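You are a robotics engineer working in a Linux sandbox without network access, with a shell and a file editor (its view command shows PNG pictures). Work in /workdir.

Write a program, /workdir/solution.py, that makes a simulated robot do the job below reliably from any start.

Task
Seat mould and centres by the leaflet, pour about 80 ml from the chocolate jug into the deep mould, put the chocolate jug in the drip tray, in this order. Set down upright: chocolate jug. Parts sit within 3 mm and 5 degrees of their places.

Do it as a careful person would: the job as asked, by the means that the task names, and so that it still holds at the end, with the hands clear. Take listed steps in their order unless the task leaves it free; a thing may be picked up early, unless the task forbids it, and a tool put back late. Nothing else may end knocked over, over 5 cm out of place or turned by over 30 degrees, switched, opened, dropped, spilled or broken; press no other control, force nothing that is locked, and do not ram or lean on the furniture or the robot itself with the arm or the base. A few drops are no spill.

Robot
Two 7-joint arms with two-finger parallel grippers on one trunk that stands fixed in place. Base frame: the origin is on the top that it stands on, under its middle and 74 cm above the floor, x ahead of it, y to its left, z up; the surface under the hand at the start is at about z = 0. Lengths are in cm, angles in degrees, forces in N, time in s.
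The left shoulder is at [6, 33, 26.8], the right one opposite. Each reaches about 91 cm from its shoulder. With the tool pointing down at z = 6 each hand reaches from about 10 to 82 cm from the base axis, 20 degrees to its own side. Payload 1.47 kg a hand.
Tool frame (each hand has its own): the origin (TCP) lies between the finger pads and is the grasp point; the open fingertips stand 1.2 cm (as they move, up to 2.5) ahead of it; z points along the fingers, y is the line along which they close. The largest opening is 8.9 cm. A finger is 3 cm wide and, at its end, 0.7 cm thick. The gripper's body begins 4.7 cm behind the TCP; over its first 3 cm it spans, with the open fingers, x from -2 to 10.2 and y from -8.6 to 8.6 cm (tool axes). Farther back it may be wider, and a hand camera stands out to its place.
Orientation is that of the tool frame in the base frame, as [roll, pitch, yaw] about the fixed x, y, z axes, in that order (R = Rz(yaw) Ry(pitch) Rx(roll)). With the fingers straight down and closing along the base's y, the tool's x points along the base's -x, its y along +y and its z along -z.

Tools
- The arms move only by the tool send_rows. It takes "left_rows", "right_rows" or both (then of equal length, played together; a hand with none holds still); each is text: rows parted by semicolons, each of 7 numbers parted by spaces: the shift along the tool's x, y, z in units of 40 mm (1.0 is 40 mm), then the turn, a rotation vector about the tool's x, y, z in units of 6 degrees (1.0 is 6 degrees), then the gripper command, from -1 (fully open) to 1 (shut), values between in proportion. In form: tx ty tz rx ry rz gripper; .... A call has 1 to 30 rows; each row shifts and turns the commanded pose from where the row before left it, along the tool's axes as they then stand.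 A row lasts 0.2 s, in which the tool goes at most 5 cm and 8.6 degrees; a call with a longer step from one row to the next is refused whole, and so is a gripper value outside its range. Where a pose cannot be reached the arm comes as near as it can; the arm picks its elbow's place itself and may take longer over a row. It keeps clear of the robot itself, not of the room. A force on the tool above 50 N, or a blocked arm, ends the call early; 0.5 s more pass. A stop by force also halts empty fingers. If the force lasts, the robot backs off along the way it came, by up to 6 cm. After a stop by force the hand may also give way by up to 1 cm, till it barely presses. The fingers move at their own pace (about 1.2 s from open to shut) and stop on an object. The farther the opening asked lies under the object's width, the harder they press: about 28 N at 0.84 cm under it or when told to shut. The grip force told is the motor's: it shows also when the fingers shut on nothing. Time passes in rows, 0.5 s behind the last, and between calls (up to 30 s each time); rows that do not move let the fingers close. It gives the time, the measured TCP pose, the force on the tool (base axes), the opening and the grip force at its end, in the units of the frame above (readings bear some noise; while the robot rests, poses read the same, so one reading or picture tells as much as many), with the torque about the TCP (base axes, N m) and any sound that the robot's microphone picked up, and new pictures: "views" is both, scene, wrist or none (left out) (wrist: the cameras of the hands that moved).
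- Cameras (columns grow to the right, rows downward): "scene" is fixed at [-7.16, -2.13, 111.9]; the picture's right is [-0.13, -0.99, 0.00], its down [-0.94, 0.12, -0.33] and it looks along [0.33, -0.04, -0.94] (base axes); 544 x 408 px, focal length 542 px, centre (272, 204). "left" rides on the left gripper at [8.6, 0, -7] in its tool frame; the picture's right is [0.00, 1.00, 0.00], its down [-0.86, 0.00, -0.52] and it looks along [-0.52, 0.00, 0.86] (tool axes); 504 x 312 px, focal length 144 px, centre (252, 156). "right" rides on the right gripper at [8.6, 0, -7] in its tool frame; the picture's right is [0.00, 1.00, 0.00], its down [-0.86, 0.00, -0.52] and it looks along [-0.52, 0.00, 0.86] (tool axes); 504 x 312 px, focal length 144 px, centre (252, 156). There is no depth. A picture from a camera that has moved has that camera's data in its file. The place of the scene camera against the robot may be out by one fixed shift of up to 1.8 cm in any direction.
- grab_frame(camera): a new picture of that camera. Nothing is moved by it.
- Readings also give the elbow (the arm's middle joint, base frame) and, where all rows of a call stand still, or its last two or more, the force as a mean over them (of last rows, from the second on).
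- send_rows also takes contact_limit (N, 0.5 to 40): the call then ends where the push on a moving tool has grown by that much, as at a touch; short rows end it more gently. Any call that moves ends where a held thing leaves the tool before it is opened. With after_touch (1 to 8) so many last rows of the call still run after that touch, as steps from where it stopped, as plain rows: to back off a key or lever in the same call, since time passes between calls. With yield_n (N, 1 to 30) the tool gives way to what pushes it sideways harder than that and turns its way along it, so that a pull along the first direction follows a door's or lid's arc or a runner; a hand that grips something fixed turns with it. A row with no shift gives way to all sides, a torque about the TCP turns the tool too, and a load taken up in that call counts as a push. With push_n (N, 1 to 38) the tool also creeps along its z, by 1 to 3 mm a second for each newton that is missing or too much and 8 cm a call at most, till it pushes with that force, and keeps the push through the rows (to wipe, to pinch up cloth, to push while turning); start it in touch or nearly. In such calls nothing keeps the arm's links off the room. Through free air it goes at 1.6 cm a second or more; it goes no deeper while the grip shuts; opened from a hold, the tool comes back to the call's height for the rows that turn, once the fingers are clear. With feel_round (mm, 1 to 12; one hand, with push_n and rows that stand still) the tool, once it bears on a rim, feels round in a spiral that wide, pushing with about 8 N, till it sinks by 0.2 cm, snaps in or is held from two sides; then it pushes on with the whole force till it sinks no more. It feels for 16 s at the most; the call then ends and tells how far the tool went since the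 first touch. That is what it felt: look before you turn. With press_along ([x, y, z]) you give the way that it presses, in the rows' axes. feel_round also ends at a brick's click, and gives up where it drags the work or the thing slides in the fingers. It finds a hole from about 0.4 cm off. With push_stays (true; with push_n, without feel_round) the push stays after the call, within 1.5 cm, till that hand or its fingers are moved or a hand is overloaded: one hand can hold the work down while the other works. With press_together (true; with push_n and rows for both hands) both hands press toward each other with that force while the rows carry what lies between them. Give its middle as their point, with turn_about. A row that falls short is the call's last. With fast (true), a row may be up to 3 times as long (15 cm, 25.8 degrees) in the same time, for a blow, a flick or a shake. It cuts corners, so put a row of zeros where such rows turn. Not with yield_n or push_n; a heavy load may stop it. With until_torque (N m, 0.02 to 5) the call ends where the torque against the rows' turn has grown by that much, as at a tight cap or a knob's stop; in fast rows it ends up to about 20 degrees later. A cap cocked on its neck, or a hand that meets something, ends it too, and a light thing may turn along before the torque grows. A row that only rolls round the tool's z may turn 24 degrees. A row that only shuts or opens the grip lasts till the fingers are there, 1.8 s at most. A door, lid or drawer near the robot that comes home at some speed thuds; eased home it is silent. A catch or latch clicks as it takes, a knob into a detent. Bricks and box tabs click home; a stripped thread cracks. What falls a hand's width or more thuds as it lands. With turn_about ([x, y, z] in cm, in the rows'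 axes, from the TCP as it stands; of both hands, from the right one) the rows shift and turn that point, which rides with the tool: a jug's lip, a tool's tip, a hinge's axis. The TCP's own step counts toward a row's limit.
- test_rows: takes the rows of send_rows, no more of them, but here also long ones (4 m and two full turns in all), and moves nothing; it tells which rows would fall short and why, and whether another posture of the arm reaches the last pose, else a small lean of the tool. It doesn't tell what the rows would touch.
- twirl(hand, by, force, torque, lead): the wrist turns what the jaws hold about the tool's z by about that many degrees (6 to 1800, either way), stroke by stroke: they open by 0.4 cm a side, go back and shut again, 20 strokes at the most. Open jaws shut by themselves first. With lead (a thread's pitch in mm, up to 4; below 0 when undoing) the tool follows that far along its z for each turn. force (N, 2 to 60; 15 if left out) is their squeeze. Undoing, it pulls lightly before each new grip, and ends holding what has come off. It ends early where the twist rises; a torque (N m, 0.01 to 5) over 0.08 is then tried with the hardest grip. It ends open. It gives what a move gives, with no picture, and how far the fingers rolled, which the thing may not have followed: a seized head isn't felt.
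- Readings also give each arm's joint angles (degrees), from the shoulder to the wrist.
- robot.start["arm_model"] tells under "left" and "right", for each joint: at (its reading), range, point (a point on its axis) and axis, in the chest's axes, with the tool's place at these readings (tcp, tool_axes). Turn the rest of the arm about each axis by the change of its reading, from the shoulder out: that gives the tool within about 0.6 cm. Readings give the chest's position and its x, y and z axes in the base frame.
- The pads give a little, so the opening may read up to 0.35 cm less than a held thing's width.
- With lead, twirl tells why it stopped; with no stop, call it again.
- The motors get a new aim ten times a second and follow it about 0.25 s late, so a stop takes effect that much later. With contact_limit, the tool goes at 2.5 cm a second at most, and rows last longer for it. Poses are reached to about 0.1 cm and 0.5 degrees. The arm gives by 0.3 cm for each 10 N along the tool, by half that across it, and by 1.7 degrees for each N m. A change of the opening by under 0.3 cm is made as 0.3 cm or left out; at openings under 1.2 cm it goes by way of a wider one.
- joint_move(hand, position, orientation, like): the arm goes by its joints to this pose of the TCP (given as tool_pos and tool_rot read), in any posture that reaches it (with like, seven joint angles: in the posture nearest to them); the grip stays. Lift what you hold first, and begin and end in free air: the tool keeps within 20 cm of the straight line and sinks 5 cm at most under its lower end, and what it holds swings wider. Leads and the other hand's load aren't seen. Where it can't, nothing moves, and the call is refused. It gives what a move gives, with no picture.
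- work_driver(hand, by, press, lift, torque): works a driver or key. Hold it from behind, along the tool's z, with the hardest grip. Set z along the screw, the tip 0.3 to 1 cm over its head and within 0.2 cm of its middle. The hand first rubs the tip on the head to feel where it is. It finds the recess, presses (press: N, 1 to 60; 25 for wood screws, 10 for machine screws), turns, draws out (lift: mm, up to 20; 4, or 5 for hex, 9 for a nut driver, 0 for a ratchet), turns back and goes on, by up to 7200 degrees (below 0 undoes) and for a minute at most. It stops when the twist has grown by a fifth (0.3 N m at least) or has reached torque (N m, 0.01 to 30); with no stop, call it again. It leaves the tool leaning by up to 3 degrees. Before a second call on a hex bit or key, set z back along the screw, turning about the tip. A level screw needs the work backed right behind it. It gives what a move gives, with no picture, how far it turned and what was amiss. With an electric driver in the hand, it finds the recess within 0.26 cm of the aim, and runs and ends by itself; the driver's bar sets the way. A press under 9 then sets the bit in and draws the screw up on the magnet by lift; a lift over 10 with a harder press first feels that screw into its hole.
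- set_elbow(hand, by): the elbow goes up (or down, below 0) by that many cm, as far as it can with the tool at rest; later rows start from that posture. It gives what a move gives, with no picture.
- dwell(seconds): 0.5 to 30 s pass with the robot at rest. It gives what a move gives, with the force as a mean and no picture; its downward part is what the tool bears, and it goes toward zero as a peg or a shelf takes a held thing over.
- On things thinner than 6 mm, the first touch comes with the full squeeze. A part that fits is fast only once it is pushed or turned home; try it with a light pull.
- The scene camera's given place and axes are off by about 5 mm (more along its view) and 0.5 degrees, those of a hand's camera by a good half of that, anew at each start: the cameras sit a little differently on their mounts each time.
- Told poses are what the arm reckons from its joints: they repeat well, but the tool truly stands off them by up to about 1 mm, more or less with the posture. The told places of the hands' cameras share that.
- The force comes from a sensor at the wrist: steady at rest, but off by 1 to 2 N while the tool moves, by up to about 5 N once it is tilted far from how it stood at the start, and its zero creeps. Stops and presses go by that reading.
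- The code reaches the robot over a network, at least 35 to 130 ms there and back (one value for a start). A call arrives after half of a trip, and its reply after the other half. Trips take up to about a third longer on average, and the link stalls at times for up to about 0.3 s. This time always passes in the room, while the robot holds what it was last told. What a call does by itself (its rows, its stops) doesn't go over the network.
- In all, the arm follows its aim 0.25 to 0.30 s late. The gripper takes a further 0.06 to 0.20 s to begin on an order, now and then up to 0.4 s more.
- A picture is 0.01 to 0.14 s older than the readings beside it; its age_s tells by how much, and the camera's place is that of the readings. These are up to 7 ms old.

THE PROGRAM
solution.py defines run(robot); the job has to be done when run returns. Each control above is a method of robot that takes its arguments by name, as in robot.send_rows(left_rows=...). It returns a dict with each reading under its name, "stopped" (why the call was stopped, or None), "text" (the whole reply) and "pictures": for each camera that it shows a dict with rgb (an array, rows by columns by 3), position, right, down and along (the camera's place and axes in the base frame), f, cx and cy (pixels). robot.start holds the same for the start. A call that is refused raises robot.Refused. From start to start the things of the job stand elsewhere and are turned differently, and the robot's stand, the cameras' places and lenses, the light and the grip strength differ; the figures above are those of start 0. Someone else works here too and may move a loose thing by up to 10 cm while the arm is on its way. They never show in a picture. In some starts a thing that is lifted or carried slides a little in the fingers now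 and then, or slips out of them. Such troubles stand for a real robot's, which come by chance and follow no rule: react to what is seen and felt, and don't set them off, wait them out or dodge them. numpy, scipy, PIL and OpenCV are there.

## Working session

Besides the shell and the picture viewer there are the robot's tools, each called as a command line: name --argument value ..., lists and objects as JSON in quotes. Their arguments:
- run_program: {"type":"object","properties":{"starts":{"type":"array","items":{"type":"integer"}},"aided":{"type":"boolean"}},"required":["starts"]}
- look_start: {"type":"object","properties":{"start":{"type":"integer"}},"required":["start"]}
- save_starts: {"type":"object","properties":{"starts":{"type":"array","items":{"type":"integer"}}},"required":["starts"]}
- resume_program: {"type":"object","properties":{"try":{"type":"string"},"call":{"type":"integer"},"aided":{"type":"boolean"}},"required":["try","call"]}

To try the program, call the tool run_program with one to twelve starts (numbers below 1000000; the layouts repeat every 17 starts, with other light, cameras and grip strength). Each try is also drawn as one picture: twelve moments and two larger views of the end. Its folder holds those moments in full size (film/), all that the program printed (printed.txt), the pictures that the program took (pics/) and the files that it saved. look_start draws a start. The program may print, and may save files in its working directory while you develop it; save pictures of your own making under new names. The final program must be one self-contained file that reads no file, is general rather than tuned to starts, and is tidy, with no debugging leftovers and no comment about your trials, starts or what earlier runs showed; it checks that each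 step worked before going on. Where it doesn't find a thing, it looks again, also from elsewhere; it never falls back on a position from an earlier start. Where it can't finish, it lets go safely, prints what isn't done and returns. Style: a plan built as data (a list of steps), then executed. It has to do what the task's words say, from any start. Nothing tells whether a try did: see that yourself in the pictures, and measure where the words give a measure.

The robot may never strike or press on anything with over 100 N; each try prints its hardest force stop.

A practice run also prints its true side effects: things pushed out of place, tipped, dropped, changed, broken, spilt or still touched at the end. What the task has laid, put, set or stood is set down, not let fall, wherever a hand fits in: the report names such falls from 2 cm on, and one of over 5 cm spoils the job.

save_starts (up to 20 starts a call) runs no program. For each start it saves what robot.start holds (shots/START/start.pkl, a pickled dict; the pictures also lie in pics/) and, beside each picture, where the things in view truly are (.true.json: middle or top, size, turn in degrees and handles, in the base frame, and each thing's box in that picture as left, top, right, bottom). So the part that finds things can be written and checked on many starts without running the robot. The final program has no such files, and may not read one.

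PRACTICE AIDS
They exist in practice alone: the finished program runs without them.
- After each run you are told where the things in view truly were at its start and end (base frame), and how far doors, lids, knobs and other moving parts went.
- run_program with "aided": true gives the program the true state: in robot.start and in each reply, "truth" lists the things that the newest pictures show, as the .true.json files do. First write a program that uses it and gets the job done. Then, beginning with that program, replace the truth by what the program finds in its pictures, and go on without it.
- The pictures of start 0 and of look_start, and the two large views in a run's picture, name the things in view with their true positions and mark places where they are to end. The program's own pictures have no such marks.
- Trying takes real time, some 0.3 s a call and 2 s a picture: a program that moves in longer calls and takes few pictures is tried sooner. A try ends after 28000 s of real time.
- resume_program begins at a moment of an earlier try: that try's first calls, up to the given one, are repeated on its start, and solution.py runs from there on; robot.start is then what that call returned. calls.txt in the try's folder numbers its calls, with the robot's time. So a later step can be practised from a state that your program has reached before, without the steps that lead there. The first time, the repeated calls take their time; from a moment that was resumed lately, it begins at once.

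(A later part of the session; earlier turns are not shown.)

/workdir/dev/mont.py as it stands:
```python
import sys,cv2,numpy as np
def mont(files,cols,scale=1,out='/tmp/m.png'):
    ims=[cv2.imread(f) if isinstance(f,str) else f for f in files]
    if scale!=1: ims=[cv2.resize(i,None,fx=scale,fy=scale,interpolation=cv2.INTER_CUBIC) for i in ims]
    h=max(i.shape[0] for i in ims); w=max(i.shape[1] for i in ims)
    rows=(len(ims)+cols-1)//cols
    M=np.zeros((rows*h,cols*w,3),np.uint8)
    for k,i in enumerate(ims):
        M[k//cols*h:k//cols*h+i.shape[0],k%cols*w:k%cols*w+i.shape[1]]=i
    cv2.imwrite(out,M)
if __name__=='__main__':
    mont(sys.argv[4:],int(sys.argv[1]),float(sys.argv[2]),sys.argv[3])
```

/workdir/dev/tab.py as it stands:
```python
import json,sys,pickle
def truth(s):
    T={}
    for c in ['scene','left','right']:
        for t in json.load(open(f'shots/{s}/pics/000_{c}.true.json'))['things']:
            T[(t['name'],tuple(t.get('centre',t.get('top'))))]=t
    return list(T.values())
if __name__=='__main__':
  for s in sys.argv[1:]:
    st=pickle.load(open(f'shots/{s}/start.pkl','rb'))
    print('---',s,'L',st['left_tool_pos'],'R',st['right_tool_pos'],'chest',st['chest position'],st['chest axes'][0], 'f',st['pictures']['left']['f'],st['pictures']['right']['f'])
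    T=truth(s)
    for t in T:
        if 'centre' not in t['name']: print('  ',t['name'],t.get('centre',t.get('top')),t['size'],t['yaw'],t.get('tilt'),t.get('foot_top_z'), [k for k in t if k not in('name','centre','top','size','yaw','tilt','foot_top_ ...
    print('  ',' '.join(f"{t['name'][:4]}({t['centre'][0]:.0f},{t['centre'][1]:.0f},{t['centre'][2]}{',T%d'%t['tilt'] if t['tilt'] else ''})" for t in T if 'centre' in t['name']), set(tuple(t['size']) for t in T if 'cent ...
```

```bash
cd /workdir; python3 dev/mont.py 3 1 /tmp/a.png runs/002_start8/pics/000_{scene,left,right}.png shots/8/pics/000_{scene,left,right}.png shots/5/pics/000_{scene,left,right}.png; python3 -c "
import pickle
for s in range(17):
    st=pickle.load(open(f'shots/{s}/start.pkl','rb'))
    p=st['pictures']['scene']
    print(s,st['arm_model']['left']['point'][0],st['arm_model']['right']['point'][0],p['position'],p['along'],p['f'], st['left_joint angles'],st['right_joint angles'])
"
```

```text
0 [6.0, 33.0, 0.0] [6.0, -33.0, 0.0] [ -7.16  -2.13 111.9 ] [ 0.3269 -0.042  -0.9441] 542.2 [54.3, -26.3, -18.6, 125.0, -8.2, 80.6, -141.1] [65.3, -34.1, -25.1, 114.0, -13.9, 97.4, -137.6]
1 [6.0, 33.0, 0.0] [6.0, -33.0, 0.0] [-9.07 77.02 49.6 ] [ 0.5397 -0.7175 -0.4403] 557.7 [47.0, -20.2, -10.8, 114.3, -3.8, 85.6, -142.8] [83.4, -29.6, -49.2, 119.7, -22.2, 81.4, -138.3]
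2 [6.0, 33.0, 0.0] [6.0, -33.0, 0.0] [16.56 76.42 78.51] [ 0.2841 -0.5882 -0.7571] 531.5 [69.8, -36.0, -37.3, 114.5, -20.9, 95.2, -143.8] [38.2, -12.4, -0.1, 107.5, 0.0, 85.0, -141.8]
3 [6.0, 33.0, 0.0] [6.0, -33.0, 0.0] [-15.62   5.92 142.96] [ 0.3138 -0.0574 -0.9478] 560.5 [48.1, -22.3, -12.4, 113.2, -4.7, 88.7, -143.3] [56.7, -22.6, -18.7, 116.1, -7.1, 85.5, -140.1]
4 [6.0, 33.0, 0.0] [6.0, -33.0, 0.0] [  6.19  22.04 109.59] [ 0.2819 -0.2053 -0.9372] 472.1 [62.8, -38.9, -25.5, 127.4, -15.7, 88.7, -137.3] [54.4, -19.5, -16.2, 110.7, -5.3, 88.2, -140.8]
5 [6.0, 33.0, 0.0] [6.0, -33.0, 0.0] [-44.17 -49.1  100.19] [ 0.6467  0.3162 -0.6942] 560.5 [50.9, -19.7, -13.8, 121.7, -4.8, 77.5, -141.2] [59.0, -28.5, -22.0, 123.3, -10.4, 83.5, -139.4]
6 [6.0, 33.0, 0.0] [6.0, -33.0, 0.0] [ -2.86 -14.9  114.47] [ 0.2107  0.01   -0.9775] 478.4 [44.8, -15.0, 3.4, 105.3, 0.9, 89.8, -132.0] [71.8, -51.1, -38.6, 126.2, -29.3, 96.9, -138.4]
7 [6.0, 33.0, 0.0] [6.0, -33.0, 0.0] [  4.15   7.98 112.58] [ 0.2449 -0.1147 -0.9627] 555.4 [81.7, -44.0, -46.5, 125.3, -30.4, 88.5, -134.7] [58.1, -22.1, -19.6, 115.0, -7.4, 86.0, -139.7]
8 [6.0, 33.0, 0.0] [6.0, -33.0, 0.0] [116.19 -71.39  47.71] [-0.5843  0.7114 -0.3906] 490.1 [15.4, -30.9, 7.5, 119.7, 3.8, 91.0, -158.2] [38.9, -11.5, -1.0, 100.0, -0.2, 91.5, -142.0]
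9 [6.0, 33.0, 0.0] [6.0, -33.0, 0.0] [-4.61 87.35 42.68] [ 0.5547 -0.7546 -0.3507] 560.5 [83.4, -46.5, -43.6, 118.9, -30.4, 97.2, -134.1] [60.1, -25.0, -22.4, 123.3, -9.4, 80.1, -138.7]
10 [6.0, 33.0, 0.0] [6.0, -33.0, 0.0] [-72.94 192.87  86.71] [ 0.4485 -0.8283 -0.3358] 560.5 [83.6, -48.4, -39.8, 111.9, -29.8, 106.6, -134.7] [41.8, -14.3, 5.9, 102.0, 1.4, 92.3, -132.4]
11 [6.0, 33.0, 0.0] [6.0, -33.0, 0.0] [ -9.96  -8.4  110.55] [ 0.3476  0.0925 -0.9331] 541.6 [68.7, -40.5, -35.0, 112.2, -22.4, 101.9, -144.1] [42.9, -15.1, 4.9, 104.3, 1.2, 90.5, -132.4]
12 [6.0, 33.0, 0.0] [6.0, -33.0, 0.0] [  8.71  27.85 107.97] [ 0.1961 -0.2427 -0.9501] 427.6 [51.2, -33.1, -28.3, 125.5, -15.1, 84.5, -151.5] [35.3, -9.3, 4.5, 106.4, 0.7, 83.0, -140.4]
13 [6.0, 33.0, 0.0] [6.0, -33.0, 0.0] [  1.75   7.16 112.67] [ 0.2733 -0.0617 -0.9599] 498.0 [56.0, -44.1, -30.1, 122.2, -20.6, 97.3, -149.4] [1.9, 11.5, 29.6, 82.3, -5.6, 87.6, -148.8]
14 [6.0, 33.0, 0.0] [6.0, -33.0, 0.0] [ -5.58 -16.35 141.48] [ 0.2195  0.1219 -0.968 ] 560.5 [63.5, -25.7, -24.9, 121.6, -10.7, 82.2, -137.5] [60.0, -26.0, -22.6, 124.5, -9.9, 79.8, -138.9]
15 [6.0, 33.0, 0.0] [6.0, -33.0, 0.0] [ 8.78 74.3  69.96] [ 0.3269 -0.6609 -0.6755] 510.1 [48.2, -15.4, -9.9, 108.9, -2.6, 86.3, -141.3] [62.6, -35.9, -25.0, 124.7, -14.3, 88.6, -137.7]
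16 [6.0, 33.0, 0.0] [6.0, -33.0, 0.0] [ -6.98 -17.44 105.16] [ 0.364   0.1862 -0.9126] 560.5 [63.2, -25.0, -23.9, 115.5, -9.9, 87.6, -138.2] [58.4, -21.6, -19.6, 110.8, -7.1, 89.6, -139.9]
```

View /tmp/a.png

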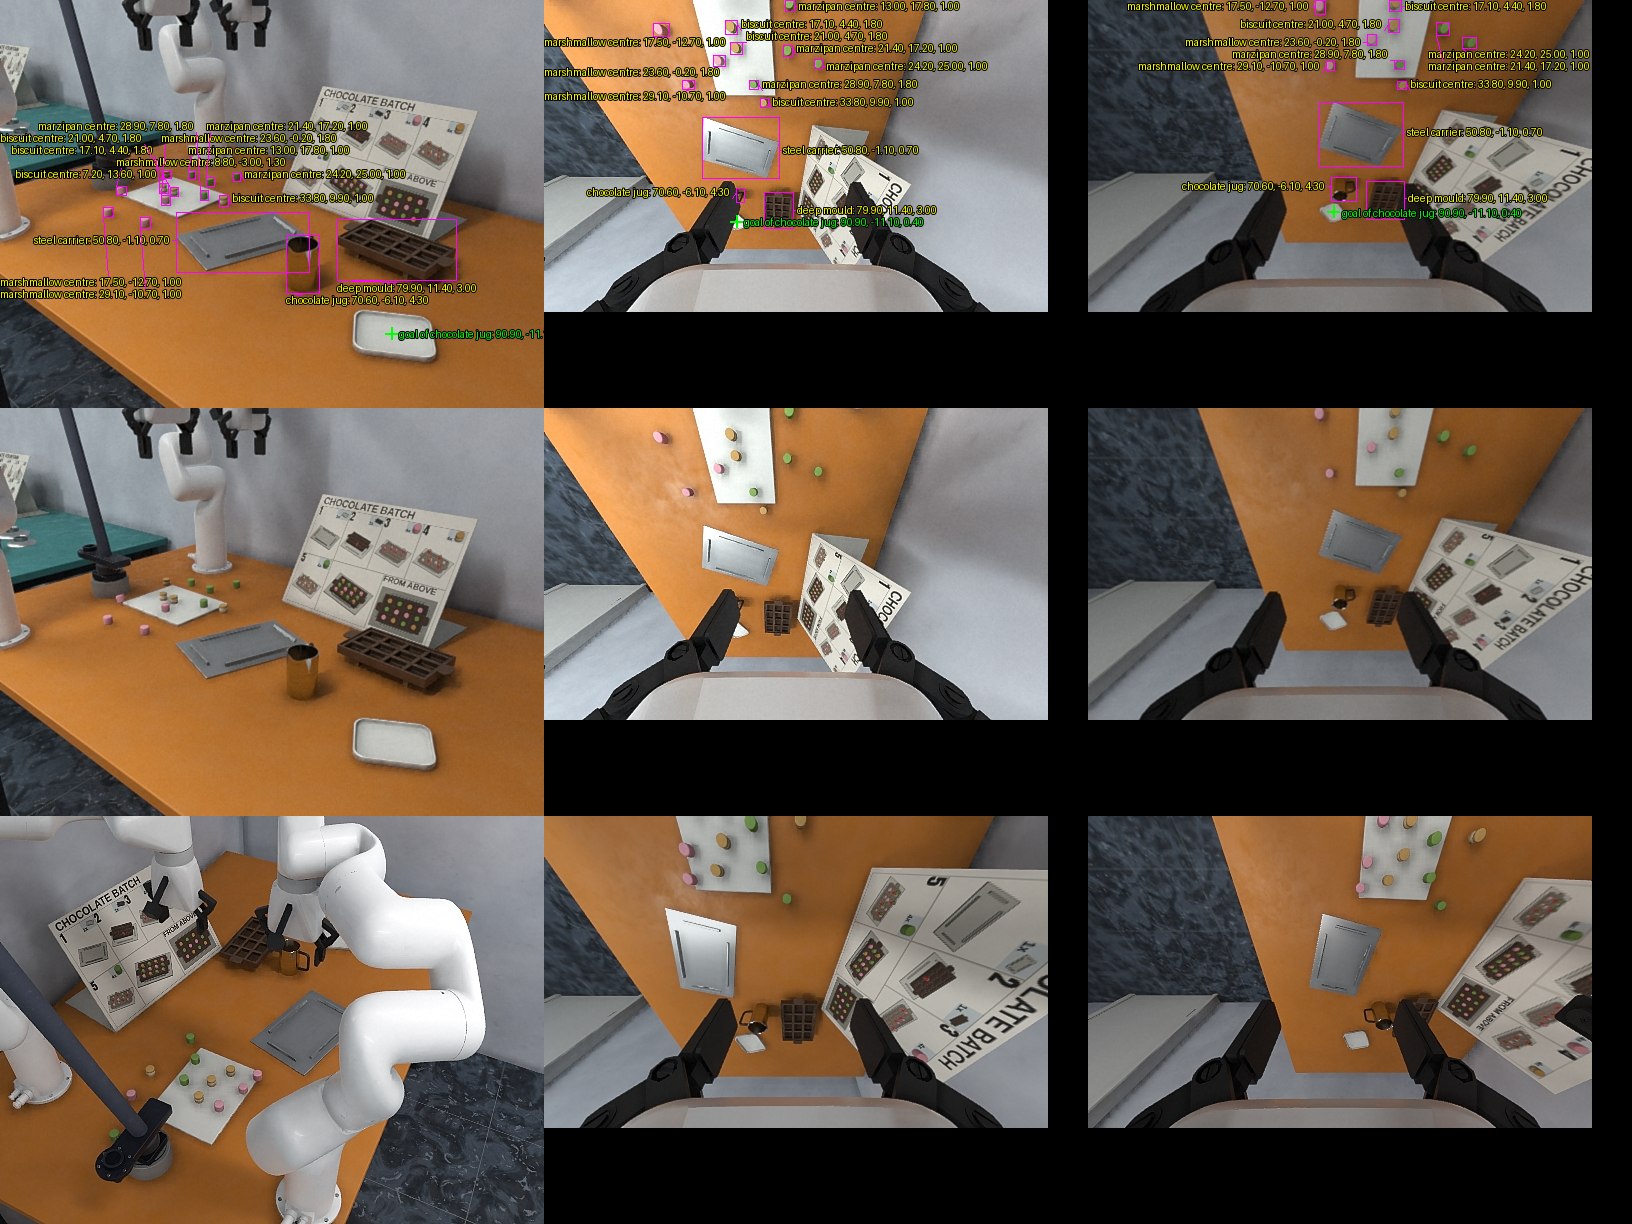

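```bash
cd /workdir; cat > dev/base.py <<'E'
import numpy as np, cv2
from scipy.spatial.transform import Rotation as Rot
def rpy(a): return Rot.from_euler('xyz',a,degrees=True).as_matrix()
def Rz(a): return rpy([0,0,a])
def Rx(a): return rpy([a,0,0])
def Ry(a): return rpy([0,a,0])
DOWN=np.diag([-1.,1,-1])
def down(yaw=0,pitch=0): return Rz(yaw)@DOWN@Ry(pitch)
class B:
    def __init__(s,robot):
        s.r=robot; s.last=robot.start; s.grip={'left':-1,'right':-1}
    def pose(s,h): return np.array(s.last[h+'_tool_pos']),rpy(s.last[h+'_tool_rot'])
    def rows(s,h,p,R,g,step=4.0,turn=7.5,frm=None):
        p0,R0=frm or s.pose(h); p=np.array(p,float)
        rv=Rot.from_matrix(R0.T@R).as_rotvec()
        n=int(max(1,np.ceil(np.linalg.norm(p-p0)/step),np.ceil(np.degrees(np.linalg.norm(rv))/turn)))
        out=[]
        for i in range(n):
            Ri=R0@Rot.from_rotvec(rv*i/n).as_matrix()
            out.append(list(Ri.T@(p-p0)/n/4)+list(np.degrees(rv)/n/6)+[g])
        return out
    def send(s,h,rows,**k):
        for i in range(0,len(rows),30):
            s.last=s.r.send_rows(**{h+'_rows':'; '.join(' '.join('%.5f'%v for v in r) for r in rows[i:i+30])},**k)
            if s.last['stopped']: print('STOP',s.last['stopped']); break
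        return s.last
    def go(s,h,p,R=None,g=None,step=4.0,turn=7.5,**k):
        if g is not None: s.grip[h]=g
        if R is None: R=s.pose(h)[1]
        s.send(h,s.rows(h,p,R,s.grip[h],step,turn),**k)
        q,Q=s.pose(h)
        print(h,'go',np.round(p,2),'err',np.round(q-p,2),'ang %.2f'%np.degrees(Rot.from_matrix(Q.T@R).magnitude()),'F',s.last[h+'_contact_force'],'t',s.last['t'])
        return s.last
    def setgrip(s,h,g):
        s.grip[h]=g; s.send(h,[[0]*6+[g]]); print(h,'grip',g,s.last[h+'_opening'],s.last[h+'_grasp_force'])
    def look(s,cam): return s.r.grab_frame(camera=cam)
E
cat > /tmp/x.py <<'E'
def run(robot):
    import os; print(os.getcwd(), os.listdir('.'), os.path.exists('/workdir/dev/base.py'))
    b=B(robot)
    print(robot.start.get('truth'))
    print([a for a in dir(robot) if not a.startswith('_')])
    b.go('left',[35,35,35],down())
    # leaflet
    b.go('right',[48,-10,22],down(0,-40)); r=b.look('right'); print(r.keys(), r['text'])
    b.go('right',[55,-18,15],down(0,-70)); b.look('right')
    b.go('right',[46,-37,20],down()); b.look('right')
    b.go('right',[46,-37,9],down()); b.look('right')
    b.go('right',[37,-37,7],down(0,-50)); b.look('right')
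    b.go('right',[37,-37,20],down()); 
    b.go('right',[27,-27,14],down()); b.look('right')
    b.go('right',[27,-8,14],down()); b.look('right')
    b.go('right',[30,-8,6],down()); b.look('right')
    b.go('left',[45,32,8],down()); b.look('left')
    print(robot.test_rows(right_rows='-10 0 0 0 0 0 -1; -10 0 0 0 0 0 -1'))
    print(robot.dwell(seconds=2)['text'])
E
cat dev/base.py /tmp/x.py > solution.py
```

```text
(no output)
```

run_program --starts '[0]' --aided true

```text
start 0: the program ran to its end; ended at 27 s after 22 calls; force stops 0; side effects: none; picture: runs/003_start0/film.png
truly, at the start (base frame, cm): steel carrier middle [20.7, -8.2, 0.7], turned 9.0 degrees; deep mould middle [46.6, -37.2, 3.0], turned -82.0 degrees; marshmallow centre middle [24.6, 34.8, 1.0], turned -32.0 degrees; biscuit centre middle [42.3, 38.3, 1.3], turned -122.0 degrees; marzipan centre middle [49.6, 38.5, 1.0], turned 179.0 degrees; biscuit centre middle [43.8, 28.7, 1.8], turned 21.0 degrees; marzipan centre middle [52.6, 26.8, 1.8], turned 75.0 degrees; marshmallow centre middle [35.1, 28.6, 1.0], turned -89.0 degrees; marshmallow centre middle [23.2, 10.4, 1.0], turned -125.0 degrees; marzipan centre middle [49.8, 22.5, 1.8], turned 76.0 degrees; biscuit centre middle [42.9, 23.7, 1.8], turned 46.0 degrees; marzipan centre middle [40.9, 2.8, 1.0], turned 42.0 degrees; biscuit centre middle [50.2, 9.4, 1.0], turned 78.0 degrees; marshmallow centre middle [18.5, 11.2, 1.0], turned -159.0 degrees; chocolate jug middle [26.2, -27.4, 4.3], turned -128.0 degrees; drip tray top [26.7, -43.1, 0.4], turned -73.0 degrees
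truly, at the end (base frame, cm): steel carrier middle [20.7, -8.2, 0.7], turned 9.0 degrees; deep mould middle [46.6, -37.2, 3.0], turned -82.0 degrees; marshmallow centre middle [24.6, 34.8, 1.0], turned -32.0 degrees; biscuit centre middle [42.3, 38.3, 1.3], turned -122.0 degrees; marzipan centre middle [49.6, 38.5, 1.0], turned 179.0 degrees; biscuit centre middle [43.8, 28.7, 1.8], turned 21.0 degrees; marzipan centre middle [52.6, 26.8, 1.8], turned 75.0 degrees; marshmallow centre middle [35.1, 28.6, 1.0], turned -89.0 degrees; marshmallow centre middle [23.2, 10.4, 1.0], turned -125.0 degrees; marzipan centre middle [49.8, 22.5, 1.8], turned 76.0 degrees; biscuit centre middle [42.9, 23.7, 1.8], turned 46.0 degrees; marzipan centre middle [40.9, 2.8, 1.0], turned 42.0 degrees; biscuit centre middle [50.2, 9.4, 1.0], turned 78.0 degrees; marshmallow centre middle [18.5, 11.2, 1.0], turned -159.0 degrees; chocolate jug middle [26.2, -27.4, 4.3], turned -128.0 degrees; drip tray top [26.7, -43.1, 0.4], turned -73.0 degrees
p_z': [0.0, 2.0]}, {'name': 'biscuit centre', 'centre': [42.3, 38.3, 1.3], 'size': [2.1, 2.0, 2.0], 'yaw': -122.0, 'tilt': 21, 'foot_top_z': [-0.2, 2.7]}, {'name': 'marzipan centre', 'centre': [49.6, 38.5, 1.0], 'size': [2.1, 2.0, 2.0], 'yaw': 179.0, 'tilt': 90, 'foot_top_z': [-0.3, 2.4]}, {'name': 'biscuit centre', 'centre': [43.8, 28.7, 1.8], 'size': [2.1, 2.0, 2.0], 'yaw': 21.0, 'tilt': 0, 'foot_top_z': [0.8, 2.8]}, {'name': 'marzipan centre', 'centre': [52.6, 26.8, 1.8], 'size': [2.1, 2.0, 2.0], 'yaw': 75.0, 'tilt': 0, 'foot_top_z': [0.8, 2.8]}, {'name': 'marshmallow centre', 'centre': [35.1, 28.6, 1.0], 'size': [2.1, 2.0, 2.0], 'yaw': -89.0, 'tilt': 90, 'foot_top_z': [-0.3, 2.4]}, {'name': 'marshmallow centre', 'centre': [23.2, 10.4, 1.0],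 'size': [2.1, 2.0, 2.0], 'yaw': -125.0, 'tilt': 0, 'foot_top_z': [0.0, 2.0]}, {'name': 'marzipan centre', 'centre': [49.8, 22.5, 1.8], 'size': [2.1, 2.0, 2.0], 'yaw': 76.0, 'tilt': 0, 'foot_top_z': [0.8, 2.8]}, {'name': 'biscuit centre', 'centre': [42.9, 23.7, 1.8], 'size': [2.1, 2.0, 2.0], 'yaw': 46.0, 'tilt': 0, 'foot_top_z': [0.8, 2.8]}, {'name': 'marzipan centre', 'centre': [40.9, 2.8, 1.0], 'size': [2.1, 2.0, 2.0], 'yaw': 42.0, 'tilt': 0, 'foot_top_z': [0.0, 2.0]}, {'name': 'biscuit centre', 'centre': [50.2, 9.4, 1.0], 'size': [2.1, 2.0, 2.0], 'yaw': 78.0, 'tilt': 0, 'foot_top_z': [0.0, 2.0]}, {'name': 'marshmallow centre', 'centre': [18.5, 11.2, 1.0], 'size': [2.1, 2.0, 2.0], 'yaw': -159.0, 'tilt': 0, 'foot_top_z': [0.0, 2.0]}, {'name': 'chocolate jug', 'centre': [26.2, -27.4, 4.3], 'size': [9.2, 5.7, 8.5], 'yaw': -128.0, 'tilt': 0, 'foot_top_z': [0.0, 8.5]}, {'name': 'drip tray', 'top': [26.7, -43.1, 0.4], 'size': [11.4, 9.4], 'yaw': -73.0}], 'pictures': {}}
t: 26.9
left_tool_pos: [45.13, 31.92, 8.07]
left_tool_rot: [-179.8, 0.0, 180.0]
left_contact_force: [0.0, 0.2, 0.0]
left_mean force: [0.03, 0.07, -0.13]
left_wrist_torque: [-0.03, 0.0, 0.01]
left_opening: 8.89
left_grasp_force: 0.0
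left_joint angles: [93.8, -3.0, -92.7, 144.3, -4.7, 35.7, -175.1]
left_elbow: [11.3, 34.39, 56.1]
right_tool_pos: [30.04, -8.0, 5.96]
right_tool_rot: [179.7, 0.1, 179.8]
right_contact_force: [-0.1, -0.1, 0.0]
right_mean force: [-0.04, -0.16, 0.0]
right_wrist_torque: [0.01, -0.01, 0.0]
right_opening: 8.89
right_grasp_force: 0.1
right_joint angles: [113.4, -10.8, -70.2, 153.5, -19.5, 31.4, -119.5]
right_elbow: [11.99, -34.51, 55.9]
chest position: [0.02, -0.0, 26.8]
chest axes: [[1.0, 0.0, 0.0], [0.0, 1.0, 0.0], [0.0, 0.0, 1.0]]
```

```bash
cd /workdir; ls runs/003_start0 runs/003_start0/pics; cut -c1-420 runs/003_start0/printed.txt | head -60; cat runs/003_start0/calls.txt | cut -c1-150
```

```text
runs/003_start0:
calls.txt
film
film.png
pics
printed.txt
solution.py

runs/003_start0/pics:
000_left.json
000_left.png
000_right.json
000_right.png
000_scene.json
000_scene.png
003_right.json
003_right.png
006_right.json
006_right.png
008_right.json
008_right.png
010_right.json
010_right.png
013_right.json
013_right.png
016_right.json
016_right.png
019_right.json
019_right.png
021_right.json
021_right.png
023_left.json
023_left.png
/workdir/runs/003_start0 ['.link', 'solution.py', 'printed.txt', 'pics'] True
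[{'name': 'steel carrier', 'centre': [20.7, -8.2, 0.7], 'size': [25.0, 17.0, 1.4], 'yaw': 9.0, 'tilt': 0, 'foot_top_z': [0.0, 1.4]}, {'name': 'deep mould', 'centre': [46.6, -37.2, 3.0], 'size': [23.8, 12.0, 1.9], 'yaw': -82.0, 'tilt': 0, 'foot_top_z': [2.0, 3.9]}, {'name': 'marshmallow centre', 'centre': [24.6, 34.8, 1.0], 'size': [2.1, 2.0, 2.0], 'yaw': -32.0, 'tilt': 0, 'foot_top_z': [0.0, 2.0]}, {'name': 'biscuit 
['Refused', 'start']
left go [35 35 35] err [-0.01  0.   -0.01] ang 0.30 F [0.1, -0.2, -0.1] t 2.0
right go [ 48 -10  22] err [0.06 0.07 0.1 ] ang 0.31 F [0.6, -0.1, 0.1] t 4.0
dict_keys(['stopped', 'text', 'taken', 'truth', 'pictures']) taken
right go [ 55 -18  15] err [-0.06 -0.05 -0.15] ang 0.49 F [1.1, -0.2, -0.1] t 5.8
right go [ 46 -37  20] err [-0.05  0.1   0.03] ang 0.20 F [0.1, -0.4, -0.2] t 8.9
right go [ 46 -37   9] err [ 0.03 -0.05 -0.01] ang 0.24 F [0.1, -0.2, 0.0] t 10.5
right go [ 37 -37   7] err [-0.03  0.04  0.08] ang 0.22 F [0.8, 0.1, 0.0] t 13.6
right go [ 37 -37  20] err [ 0.02  0.02 -0.08] ang 0.20 F [-0.3, -0.2, -0.1] t 16.7
right go [ 27 -27  14] err [ 0.   -0.05  0.01] ang 0.46 F [0.0, -0.2, 0.1] t 18.1
right go [27 -8 14] err [-0.01  0.03  0.07] ang 0.58 F [0.3, 0.0, 0.3] t 19.9
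right go [30 -8  6] err [ 0.05 -0.01 -0.03] ang 0.22 F [0.1, 0.0, 0.1] t 21.3
left go [45 32  8] err [ 0.14 -0.05  0.09] ang 0.20 F [-0.1, 0.2, -0.1] t 24.0
{'stopped': None, 'text': 'right hand would fall short: row 2 (row 2: the arm is stretched; short by 36.0 cm and 0.0 degrees; no clear posture reaches the last pose from here)', 'right hand would fall short': 'row 2 (row 2: the arm is stretched; short by 36.0 cm and 0.0 degrees; no clear posture reaches the last pose from here)', 'truth': [{'name': 'steel carrier', 'centre': [20.7, -8.2, 0.7], 'size': [25.0, 17.0, 1.
t: 26.9
left_tool_pos: [45.13, 31.92, 8.07]
left_tool_rot: [-179.8, 0.0, 180.0]
left_contact_force: [0.0, 0.2, 0.0]
left_mean force: [0.03, 0.07, -0.13]
left_wrist_torque: [-0.03, 0.0, 0.01]
left_opening: 8.89
left_grasp_force: 0.0
left_joint angles: [93.8, -3.0, -92.7, 144.3, -4.7, 35.7, -175.1]
left_elbow: [11.3, 34.39, 56.1]
right_tool_pos: [30.04, -8.0, 5.96]
right_tool_rot: [179.7, 0.1, 179.8]
right_contact_force: [-0.1, -0.1, 0.0]
right_mean force: [-0.04, -0.16, 0.0]
right_wrist_torque: [0.01, -0.01, 0.0]
right_opening: 8.89
right_grasp_force: 0.1
right_joint angles: [113.4, -10.8, -70.2, 153.5, -19.5, 31.4, -119.5]
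right_elbow: [11.99, -34.51, 55.9]
chest position: [0.02, -0.0, 26.8]
chest axes: [[1.0, 0.0, 0.0], [0.0, 1.0, 0.0], [0.0, 0.0, 1.0]]
1 2.0 s send_rows
2 4.0 s send_rows
3 4.1 s grab_frame
4 5.8 s send_rows
5 5.9 s grab_frame
6 8.9 s send_rows
7 9.0 s grab_frame
8 10.5 s send_rows
9 10.7 s grab_frame
10 13.6 s send_rows
11 13.7 s grab_frame
12 16.7 s send_rows
13 18.1 s send_rows
14 18.2 s grab_frame
15 19.9 s send_rows
16 20.0 s grab_frame
17 21.3 s send_rows
18 21.4 s grab_frame
19 24.0 s send_rows
20 24.1 s grab_frame
21 24.3 s test_rows
22 26.9 s dwell
```

```bash
cd /workdir; P=runs/003_start0/pics; python3 dev/mont.py 2 1.6 /tmp/a.png $P/{003,006,008,010}_right.png;  python3 dev/mont.py 2 1.6 /tmp/b.png $P/{013,016,019,021}_right.png $P/023_left.png
```

```text
(no output)
```

View /tmp/a.png

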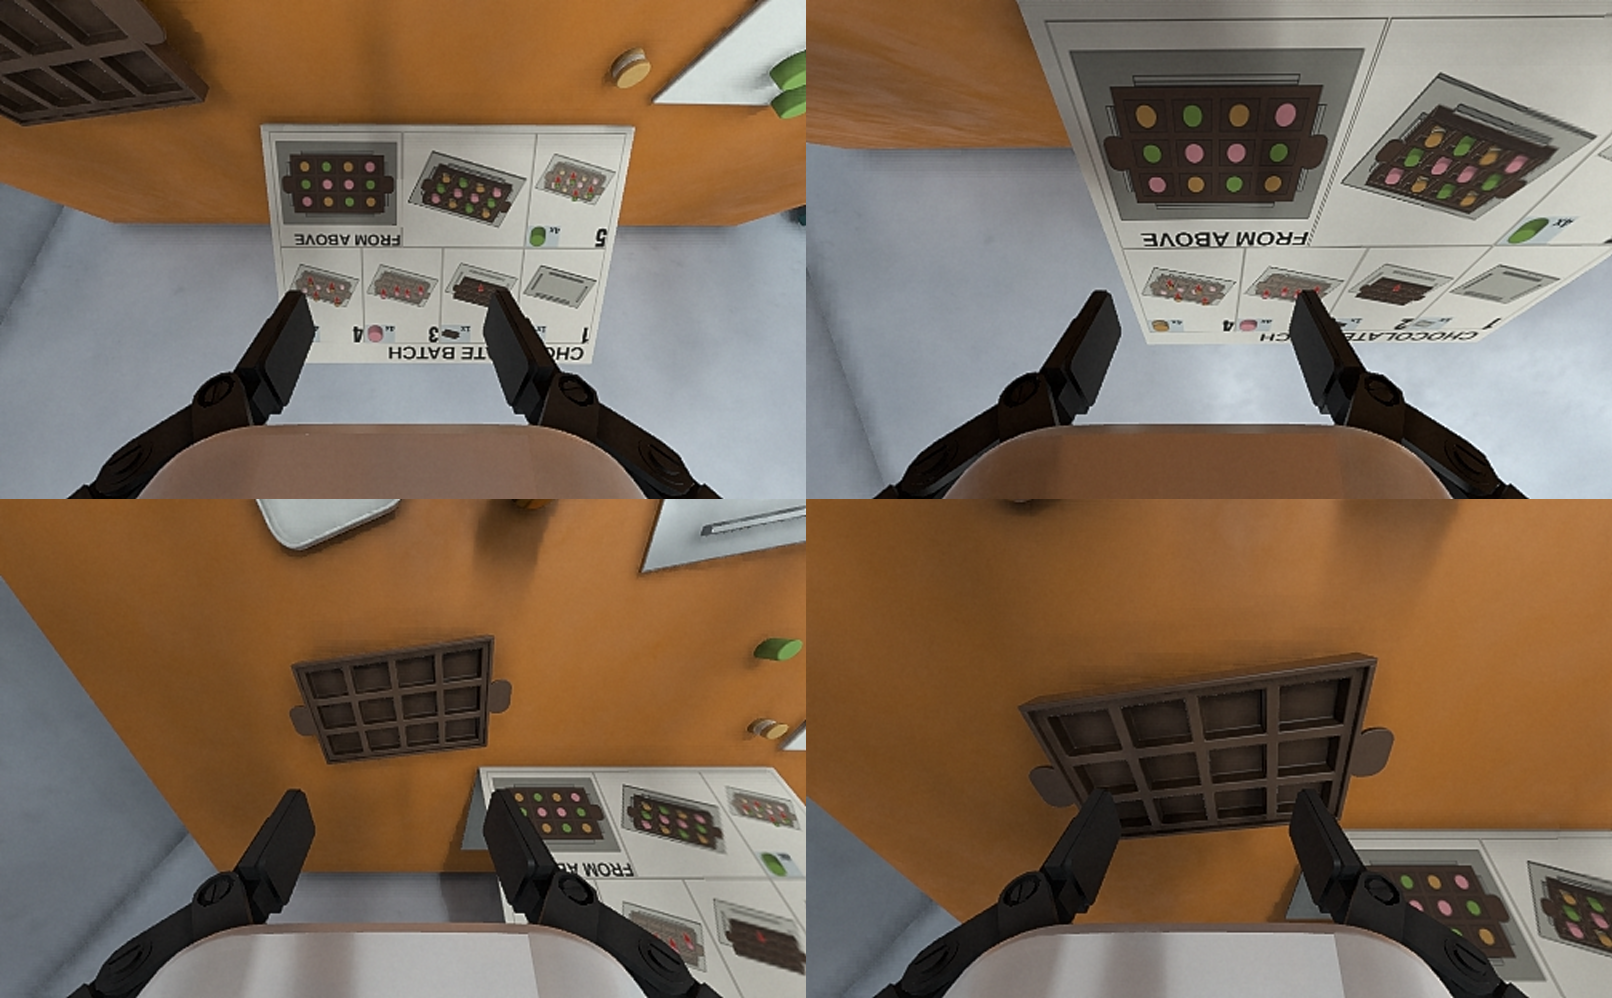

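View /tmp/b.png

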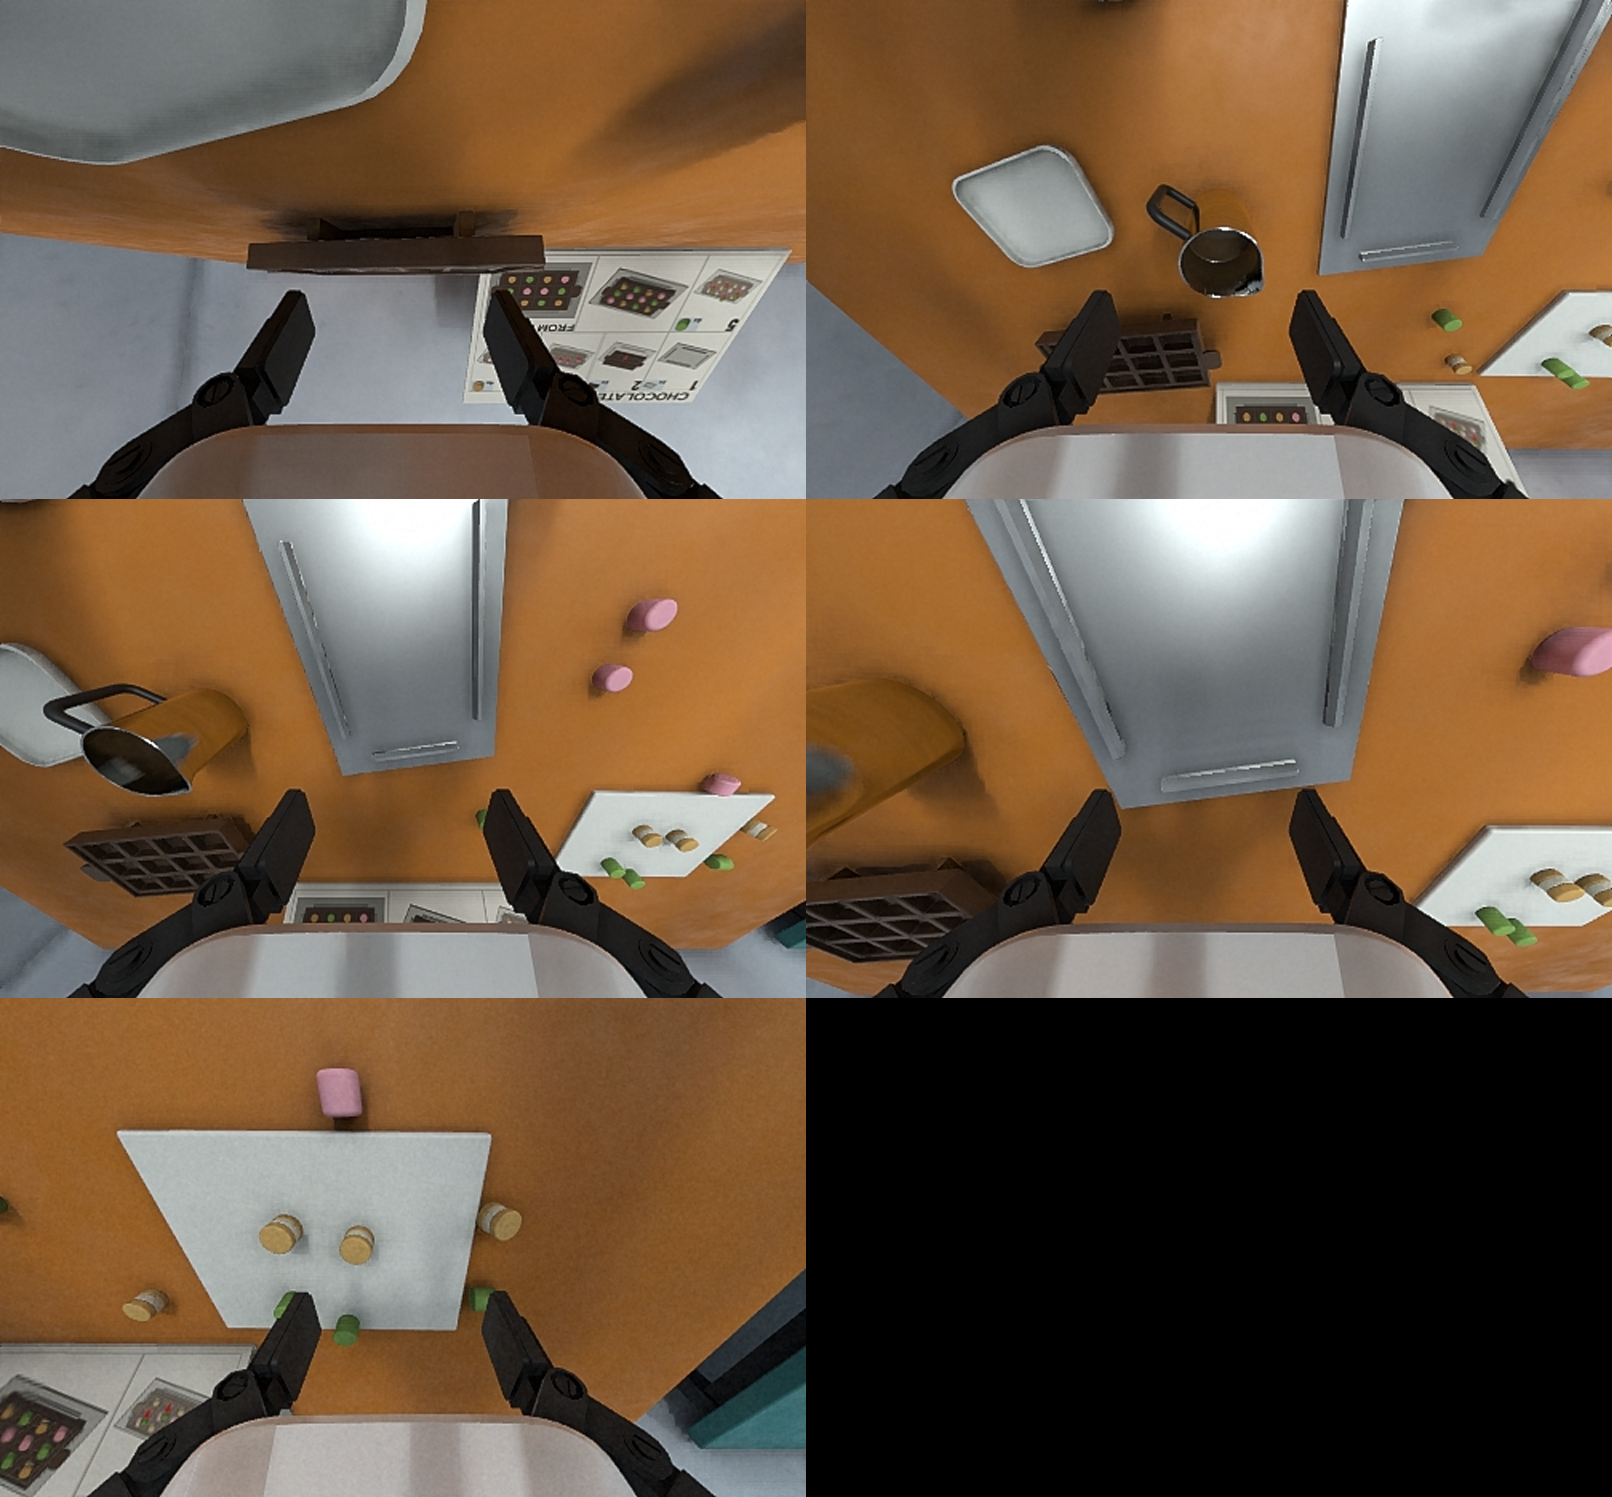

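```bash
cd /workdir
cat > /tmp/x.py <<'E'
def run(robot):
    import pickle,time
    b=B(robot); S=[]
    def snap(h,tag):
        t=time.time(); r=b.look(h); S.append(dict(tag=tag,hand=h,pic=r['pictures'][h],pose=b.pose(h),opening=b.last[h+'_opening'],q=b.last[h+'_joint angles'])); print(tag,S[-1]['q'],time.time()-t)
    def camgo(h,cam,yaw,pitch,**k):
        R=down(yaw,pitch); b.go(h,np.array(cam)-R@[8.6,0,-7],R,**k)
    b.go('left',[35,40,35],down())
    h='right'
    for yaw in [0,-60,-120,-170,-90,0]:
        camgo(h,[21,-8,22],yaw,15); snap(h,'carrier')
    camgo(h,[30,-30,28],0,15)
    for yaw,z in [(0,17),(-45,16),(-90,17),(-135,16),(-170,17),(-90,22),(8,16)]:
        camgo(h,[46.6,-37.2,z],yaw,25); snap(h,'mould')
    camgo(h,[40,-33,28],0,25)
    for yaw,z in [(0,22),(-60,22),(-120,22),(-170,22)]:
        camgo(h,[26.2,-27.4,z],yaw,25); snap(h,'jug')
    camgo(h,[26.7,-43.1,24],-90,25); snap(h,'tray')
    camgo(h,[26.7,-43.1,15],-90,25); snap(h,'tray')
    b.go(h,[30,-10,25],down())
    b.go(h,[22,-8,6],down())
    for g in [-1,-0.5,0,0.3,0.55,0.8,1]:
        b.setgrip(h,g); snap(h,'fing')
    pickle.dump(S,open('S.pkl','wb'))
E
cat dev/base.py /tmp/x.py > solution.py
```

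```text
(no output)
```

run_program --starts '[0]'

```text
start 0: the program ran to its end; ended at 64 s after 57 calls; force stops 0; side effects: none; picture: runs/004_start0/film.png
truly, at the start (base frame, cm): steel carrier middle [20.7, -8.2, 0.7], turned 9.0 degrees; deep mould middle [46.6, -37.2, 3.0], turned -82.0 degrees; marshmallow centre middle [24.6, 34.8, 1.0], turned -32.0 degrees; biscuit centre middle [42.3, 38.3, 1.3], turned -122.0 degrees; marzipan centre middle [49.6, 38.5, 1.0], turned 179.0 degrees; biscuit centre middle [43.8, 28.7, 1.8], turned 21.0 degrees; marzipan centre middle [52.6, 26.8, 1.8], turned 75.0 degrees; marshmallow centre middle [35.1, 28.6, 1.0], turned -89.0 degrees; marshmallow centre middle [23.2, 10.4, 1.0], turned -125.0 degrees; marzipan centre middle [49.8, 22.5, 1.8], turned 76.0 degrees; biscuit centre middle [42.9, 23.7, 1.8], turned 46.0 degrees; marzipan centre middle [40.9, 2.8, 1.0], turned 42.0 degrees; biscuit centre middle [50.2, 9.4, 1.0], turned 78.0 degrees; marshmallow centre middle [18.5, 11.2, 1.0], turned -159.0 degrees; chocolate jug middle [26.2, -27.4, 4.3], turned -128.0 degrees; drip tray top [26.7, -43.1, 0.4], turned -73.0 degrees
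truly, at the end (base frame, cm): steel carrier middle [20.7, -8.2, 0.7], turned 9.0 degrees; deep mould middle [46.6, -37.2, 3.0], turned -82.0 degrees; marshmallow centre middle [24.6, 34.8, 1.0], turned -32.0 degrees; biscuit centre middle [42.3, 38.3, 1.3], turned -122.0 degrees; marzipan centre middle [49.6, 38.5, 1.0], turned 179.0 degrees; biscuit centre middle [43.8, 28.7, 1.8], turned 21.0 degrees; marzipan centre middle [52.6, 26.8, 1.8], turned 75.0 degrees; marshmallow centre middle [35.1, 28.6, 1.0], turned -89.0 degrees; marshmallow centre middle [23.2, 10.4, 1.0], turned -125.0 degrees; marzipan centre middle [49.8, 22.5, 1.8], turned 76.0 degrees; biscuit centre middle [42.9, 23.7, 1.8], turned 46.0 degrees; marzipan centre middle [40.9, 2.8, 1.0], turned 42.0 degrees; biscuit centre middle [50.2, 9.4, 1.0], turned 78.0 degrees; marshmallow centre middle [18.5, 11.2, 1.0], turned -159.0 degrees; chocolate jug middle [26.2, -27.4, 4.3], turned -128.0 degrees; drip tray top [26.7, -43.1, 0.4], turned -73.0 degrees
, 0.0, 0.1] t 29.0
mould [60.5, -81.3, -93.8, 149.3, -81.0, 56.9, -18.3] 0.4021129608154297
right go [ 41.84 -38.04   7.02] err [ 0.   -0.01 -0.08] ang 0.34 F [0.5, -0.3, -0.3] t 30.9
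mould [58.7, -75.6, -90.2, 160.5, -99.8, 54.8, 34.5] 0.49487829208374023
right go [ 46.6  -42.04  12.02] err [-0.03  0.02  0.04] ang 0.27 F [0.1, 0.0, 0.0] t 33.9
mould [78.4, -83.7, -83.0, 125.6, -57.8, 81.5, -66.8] 0.3988378047943115
right go [ 51.39 -36.53   6.02] err [ 0.06 -0.04 -0.07] ang 0.55 F [-0.5, -0.5, 0.3] t 37.4
mould [120.6, -81.2, -90.9, 98.4, -68.2, 109.7, -147.0] 0.4841291904449463
right go [ 44.84 -33.    18.02] err [-0.08  0.07  0.03] ang 0.23 F [-0.3, -0.6, 0.1] t 39.1
right go [ 31.04 -27.4   12.02] err [-0.1   0.    0.04] ang 0.23 F [-0.5, -0.6, 0.3] t 40.6
jug [99.3, -82.8, -75.8, 140.8, -51.7, 104.6, -115.0] 0.4209873676300049
right go [ 28.62 -31.59  12.02] err [ 0.08 -0.04 -0.04] ang 0.22 F [-0.2, -0.3, 0.2] t 43.1
jug [62.2, -87.4, -74.7, 156.1, -50.1, 89.3, -80.2] 0.5018100738525391
right go [ 23.78 -31.59  12.02] err [ 0.3  -0.09  0.09] ang 2.56 F [0.2, 0.0, 0.0] t 45.5
jug [16.9, -115.8, -74.7, 181.2, -56.7, 96.6, -39.5] 0.39557528495788574
right go [ 21.44 -28.24  12.02] err [ 2.62 -3.49  0.05] ang 51.93 F [0.4, 0.1, 0.1] t 46.5
jug [17.1, -115.4, -74.3, 181.1, -56.7, 96.4, -38.7] 0.36637067794799805
right go [ 26.7  -47.94  14.02] err [ 0.03 -0.01  0.07] ang 0.28 F [0.0, 0.0, 0.2] t 48.3
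tray [37.1, -93.3, -72.2, 146.5, -51.3, 99.2, -80.4] 0.4725608825683594
right go [ 26.7  -47.94   5.02] err [-0.04  0.08 -0.08] ang 0.20 F [-0.3, -0.2, -0.1] t 49.6
tray [33.6, -95.8, -88.9, 150.3, -66.9, 93.6, -84.4] 0.37540102005004883
right go [ 30 -10  25] err [ 0.06  0.06 -0.08] ang 0.45 F [-0.1, -0.1, 0.0] t 53.2
right go [22 -8  6] err [-0.04 -0.11  0.04] ang 0.32 F [0.2, -0.2, 0.0] t 55.2
right grip -1 8.89 0.2
fing [130.1, -57.0, -80.2, 157.6, -67.6, 63.3, -75.1] 0.3521757125854492
right grip -0.5 6.69 0.1
fing [130.1, -56.9, -80.2, 157.6, -67.6, 63.3, -75.1] 0.3293800354003906
right grip 0 4.49 0.1
fing [130.1, -56.9, -80.2, 157.6, -67.6, 63.3, -75.1] 0.3402705192565918
right grip 0.3 3.08 0.0
fing [130.1, -56.9, -80.3, 157.6, -67.7, 63.3, -75.1] 0.3451957702636719
right grip 0.55 2.0 0.1
fing [130.1, -56.9, -80.3, 157.6, -67.7, 63.3, -75.1] 0.3405892848968506
right grip 0.8 0.79 0.0
fing [130.1, -56.9, -80.3, 157.6, -67.7, 63.2, -75.1] 0.33858752250671387
right grip 1 0.0 22.8
fing [130.1, -56.9, -80.3, 157.6, -67.7, 63.2, -75.1] 0.3449819087982178
```

```bash
cd /workdir; cat > dev/geo.py <<'E'
import numpy as np, cv2, pickle, sys
sys.path.insert(0,'/workdir/dev')
from base import *
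from mont import mont
from scipy.optimize import least_squares
from scipy.ndimage import map_coordinates
def cam(pic,cal=np.zeros(6)):
    R=np.array([pic['right'],pic['down'],pic['along']]).T
    u,_,v=np.linalg.svd(R);R=u@v
    return np.array(pic['position'])+R@cal[:3], R@Rot.from_rotvec(np.radians(cal[3:])).as_matrix()
def proj(pic,P,cal=np.zeros(6)):
    c,R=cam(pic,cal); q=(np.asarray(P,float)-c)@R
    return q[...,:2]/np.maximum(q[...,2:],1e-3)*pic['f']+[pic['cx']-0.5,pic['cy']-0.5]
def ortho(pic,ctr,yaw,z,w,h,s,cal=np.zeros(6)):
    u,v=np.meshgrid((np.arange(int(w*s))+.5)/s-w/2,h/2-(np.arange(int(h*s))+.5)/s)
    P=np.stack([u,v,0*u],-1)@Rz(yaw).T+[ctr[0],ctr[1],z]
    uv=proj(pic,P,cal).astype(np.float32)
    return cv2.remap(pic['rgb'],uv[...,0],uv[...,1],cv2.INTER_CUBIC)[...,::-1].copy()
def gam(im,g=0.55): return (255*(im/255.)**g).astype(np.uint8)
E
cat > /tmp/t.py <<'E'
from geo import *
S=pickle.load(open('runs/004_start0/S.pkl','rb'))
C=[s for s in S if s['tag']=='carrier']
# fit camera correction on the carrier outline
def pts(x):
    cx,cy,yaw,z,a,b=x
    t=np.linspace(-.45,.45,30);P=[];N=[]
    for sx in(-1,1):
        P+=[[sx*a/2,k*b,z] for k in t];N+=[[sx,0,0]]*30
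        P+=[[k*a,sx*b/2,z] for k in t];N+=[[0,sx,0]]*30
    return np.array(P)@Rz(yaw).T+[cx,cy,0],np.array(N)@Rz(yaw).T
x=np.array([20.7,-8.2,9,0.3,25,17]+[0]*6,float)
for it in range(5):
    obs=[]
    for s in C:
        p=s['pic'];P,N=pts(x[:6]);uv=proj(p,P,x[6:]);T=np.cross(N,[0,0,1]);t=proj(p,P+.01*T,x[6:])-uv;n=np.stack([t[:,1],-t[:,0]],1);n/=np.linalg.norm(n,axis=1)[:,None]
        n*=np.sign(((proj(p,P+.01*N,x[6:])-uv)*n).sum(1))[:,None]
        im=p['rgb'].astype(float);F=cv2.GaussianBlur((im[...,0]-im[...,2])/(im.sum(2)+30),(0,0),.7)
        d=np.arange(-7,7.01,.25);Q=uv[:,None]+d[None,:,None]*n[:,None]
        V=map_coordinates(F,[Q[...,1],Q[...,0]],order=1);G=V[:,4:]-V[:,:-4];k=G.argmax(1)
        ok=(G.max(1)>.05)&(uv[:,1]>8)&(uv[:,1]<175)&(uv[:,0]>8)&(uv[:,0]<496)
        obs.append((p,ok,uv+d[k+2][:,None]*n,n))
    def res(x):
        P,_=pts(x[:6]);return np.concatenate([((proj(p,P,x[6:])-q)*n).sum(1)[ok] for p,ok,q,n in obs])
    r=least_squares(res,x,loss='soft_l1',f_scale=.5);x=r.x;print(x.round(3),len(r.fun),np.median(abs(r.fun)))
cal=x[6:];np.save('/tmp/cal.npy',cal)
M=[s for s in S if s['tag']=='mould']
mont([gam(s['pic']['rgb'][:220,100:400,::-1],.5) for s in M[:4]],2,2.6,'/tmp/a.png')
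mont([gam(ortho(s['pic'],(46.6,-37.2),-82,3.9,26,14,30,cal),.5) for s in M[:6]],2,1,'/tmp/b.png')
mont([ortho(s['pic'],x[:2],x[2],1.4,27,19,28,cal) for s in C[:4]],2,1,'/tmp/c.png')
E
PYTHONPATH=dev python3 /tmp/t.py
```

```text
Traceback (most recent call last):
  File "/tmp/t.py", line 1, in <module>
    from geo import *
  File "/workdir/dev/geo.py", line 1, in <module>
    import numpy as np, cv2, pickle, sys
ModuleNotFoundError: No module named 'cv2'
```

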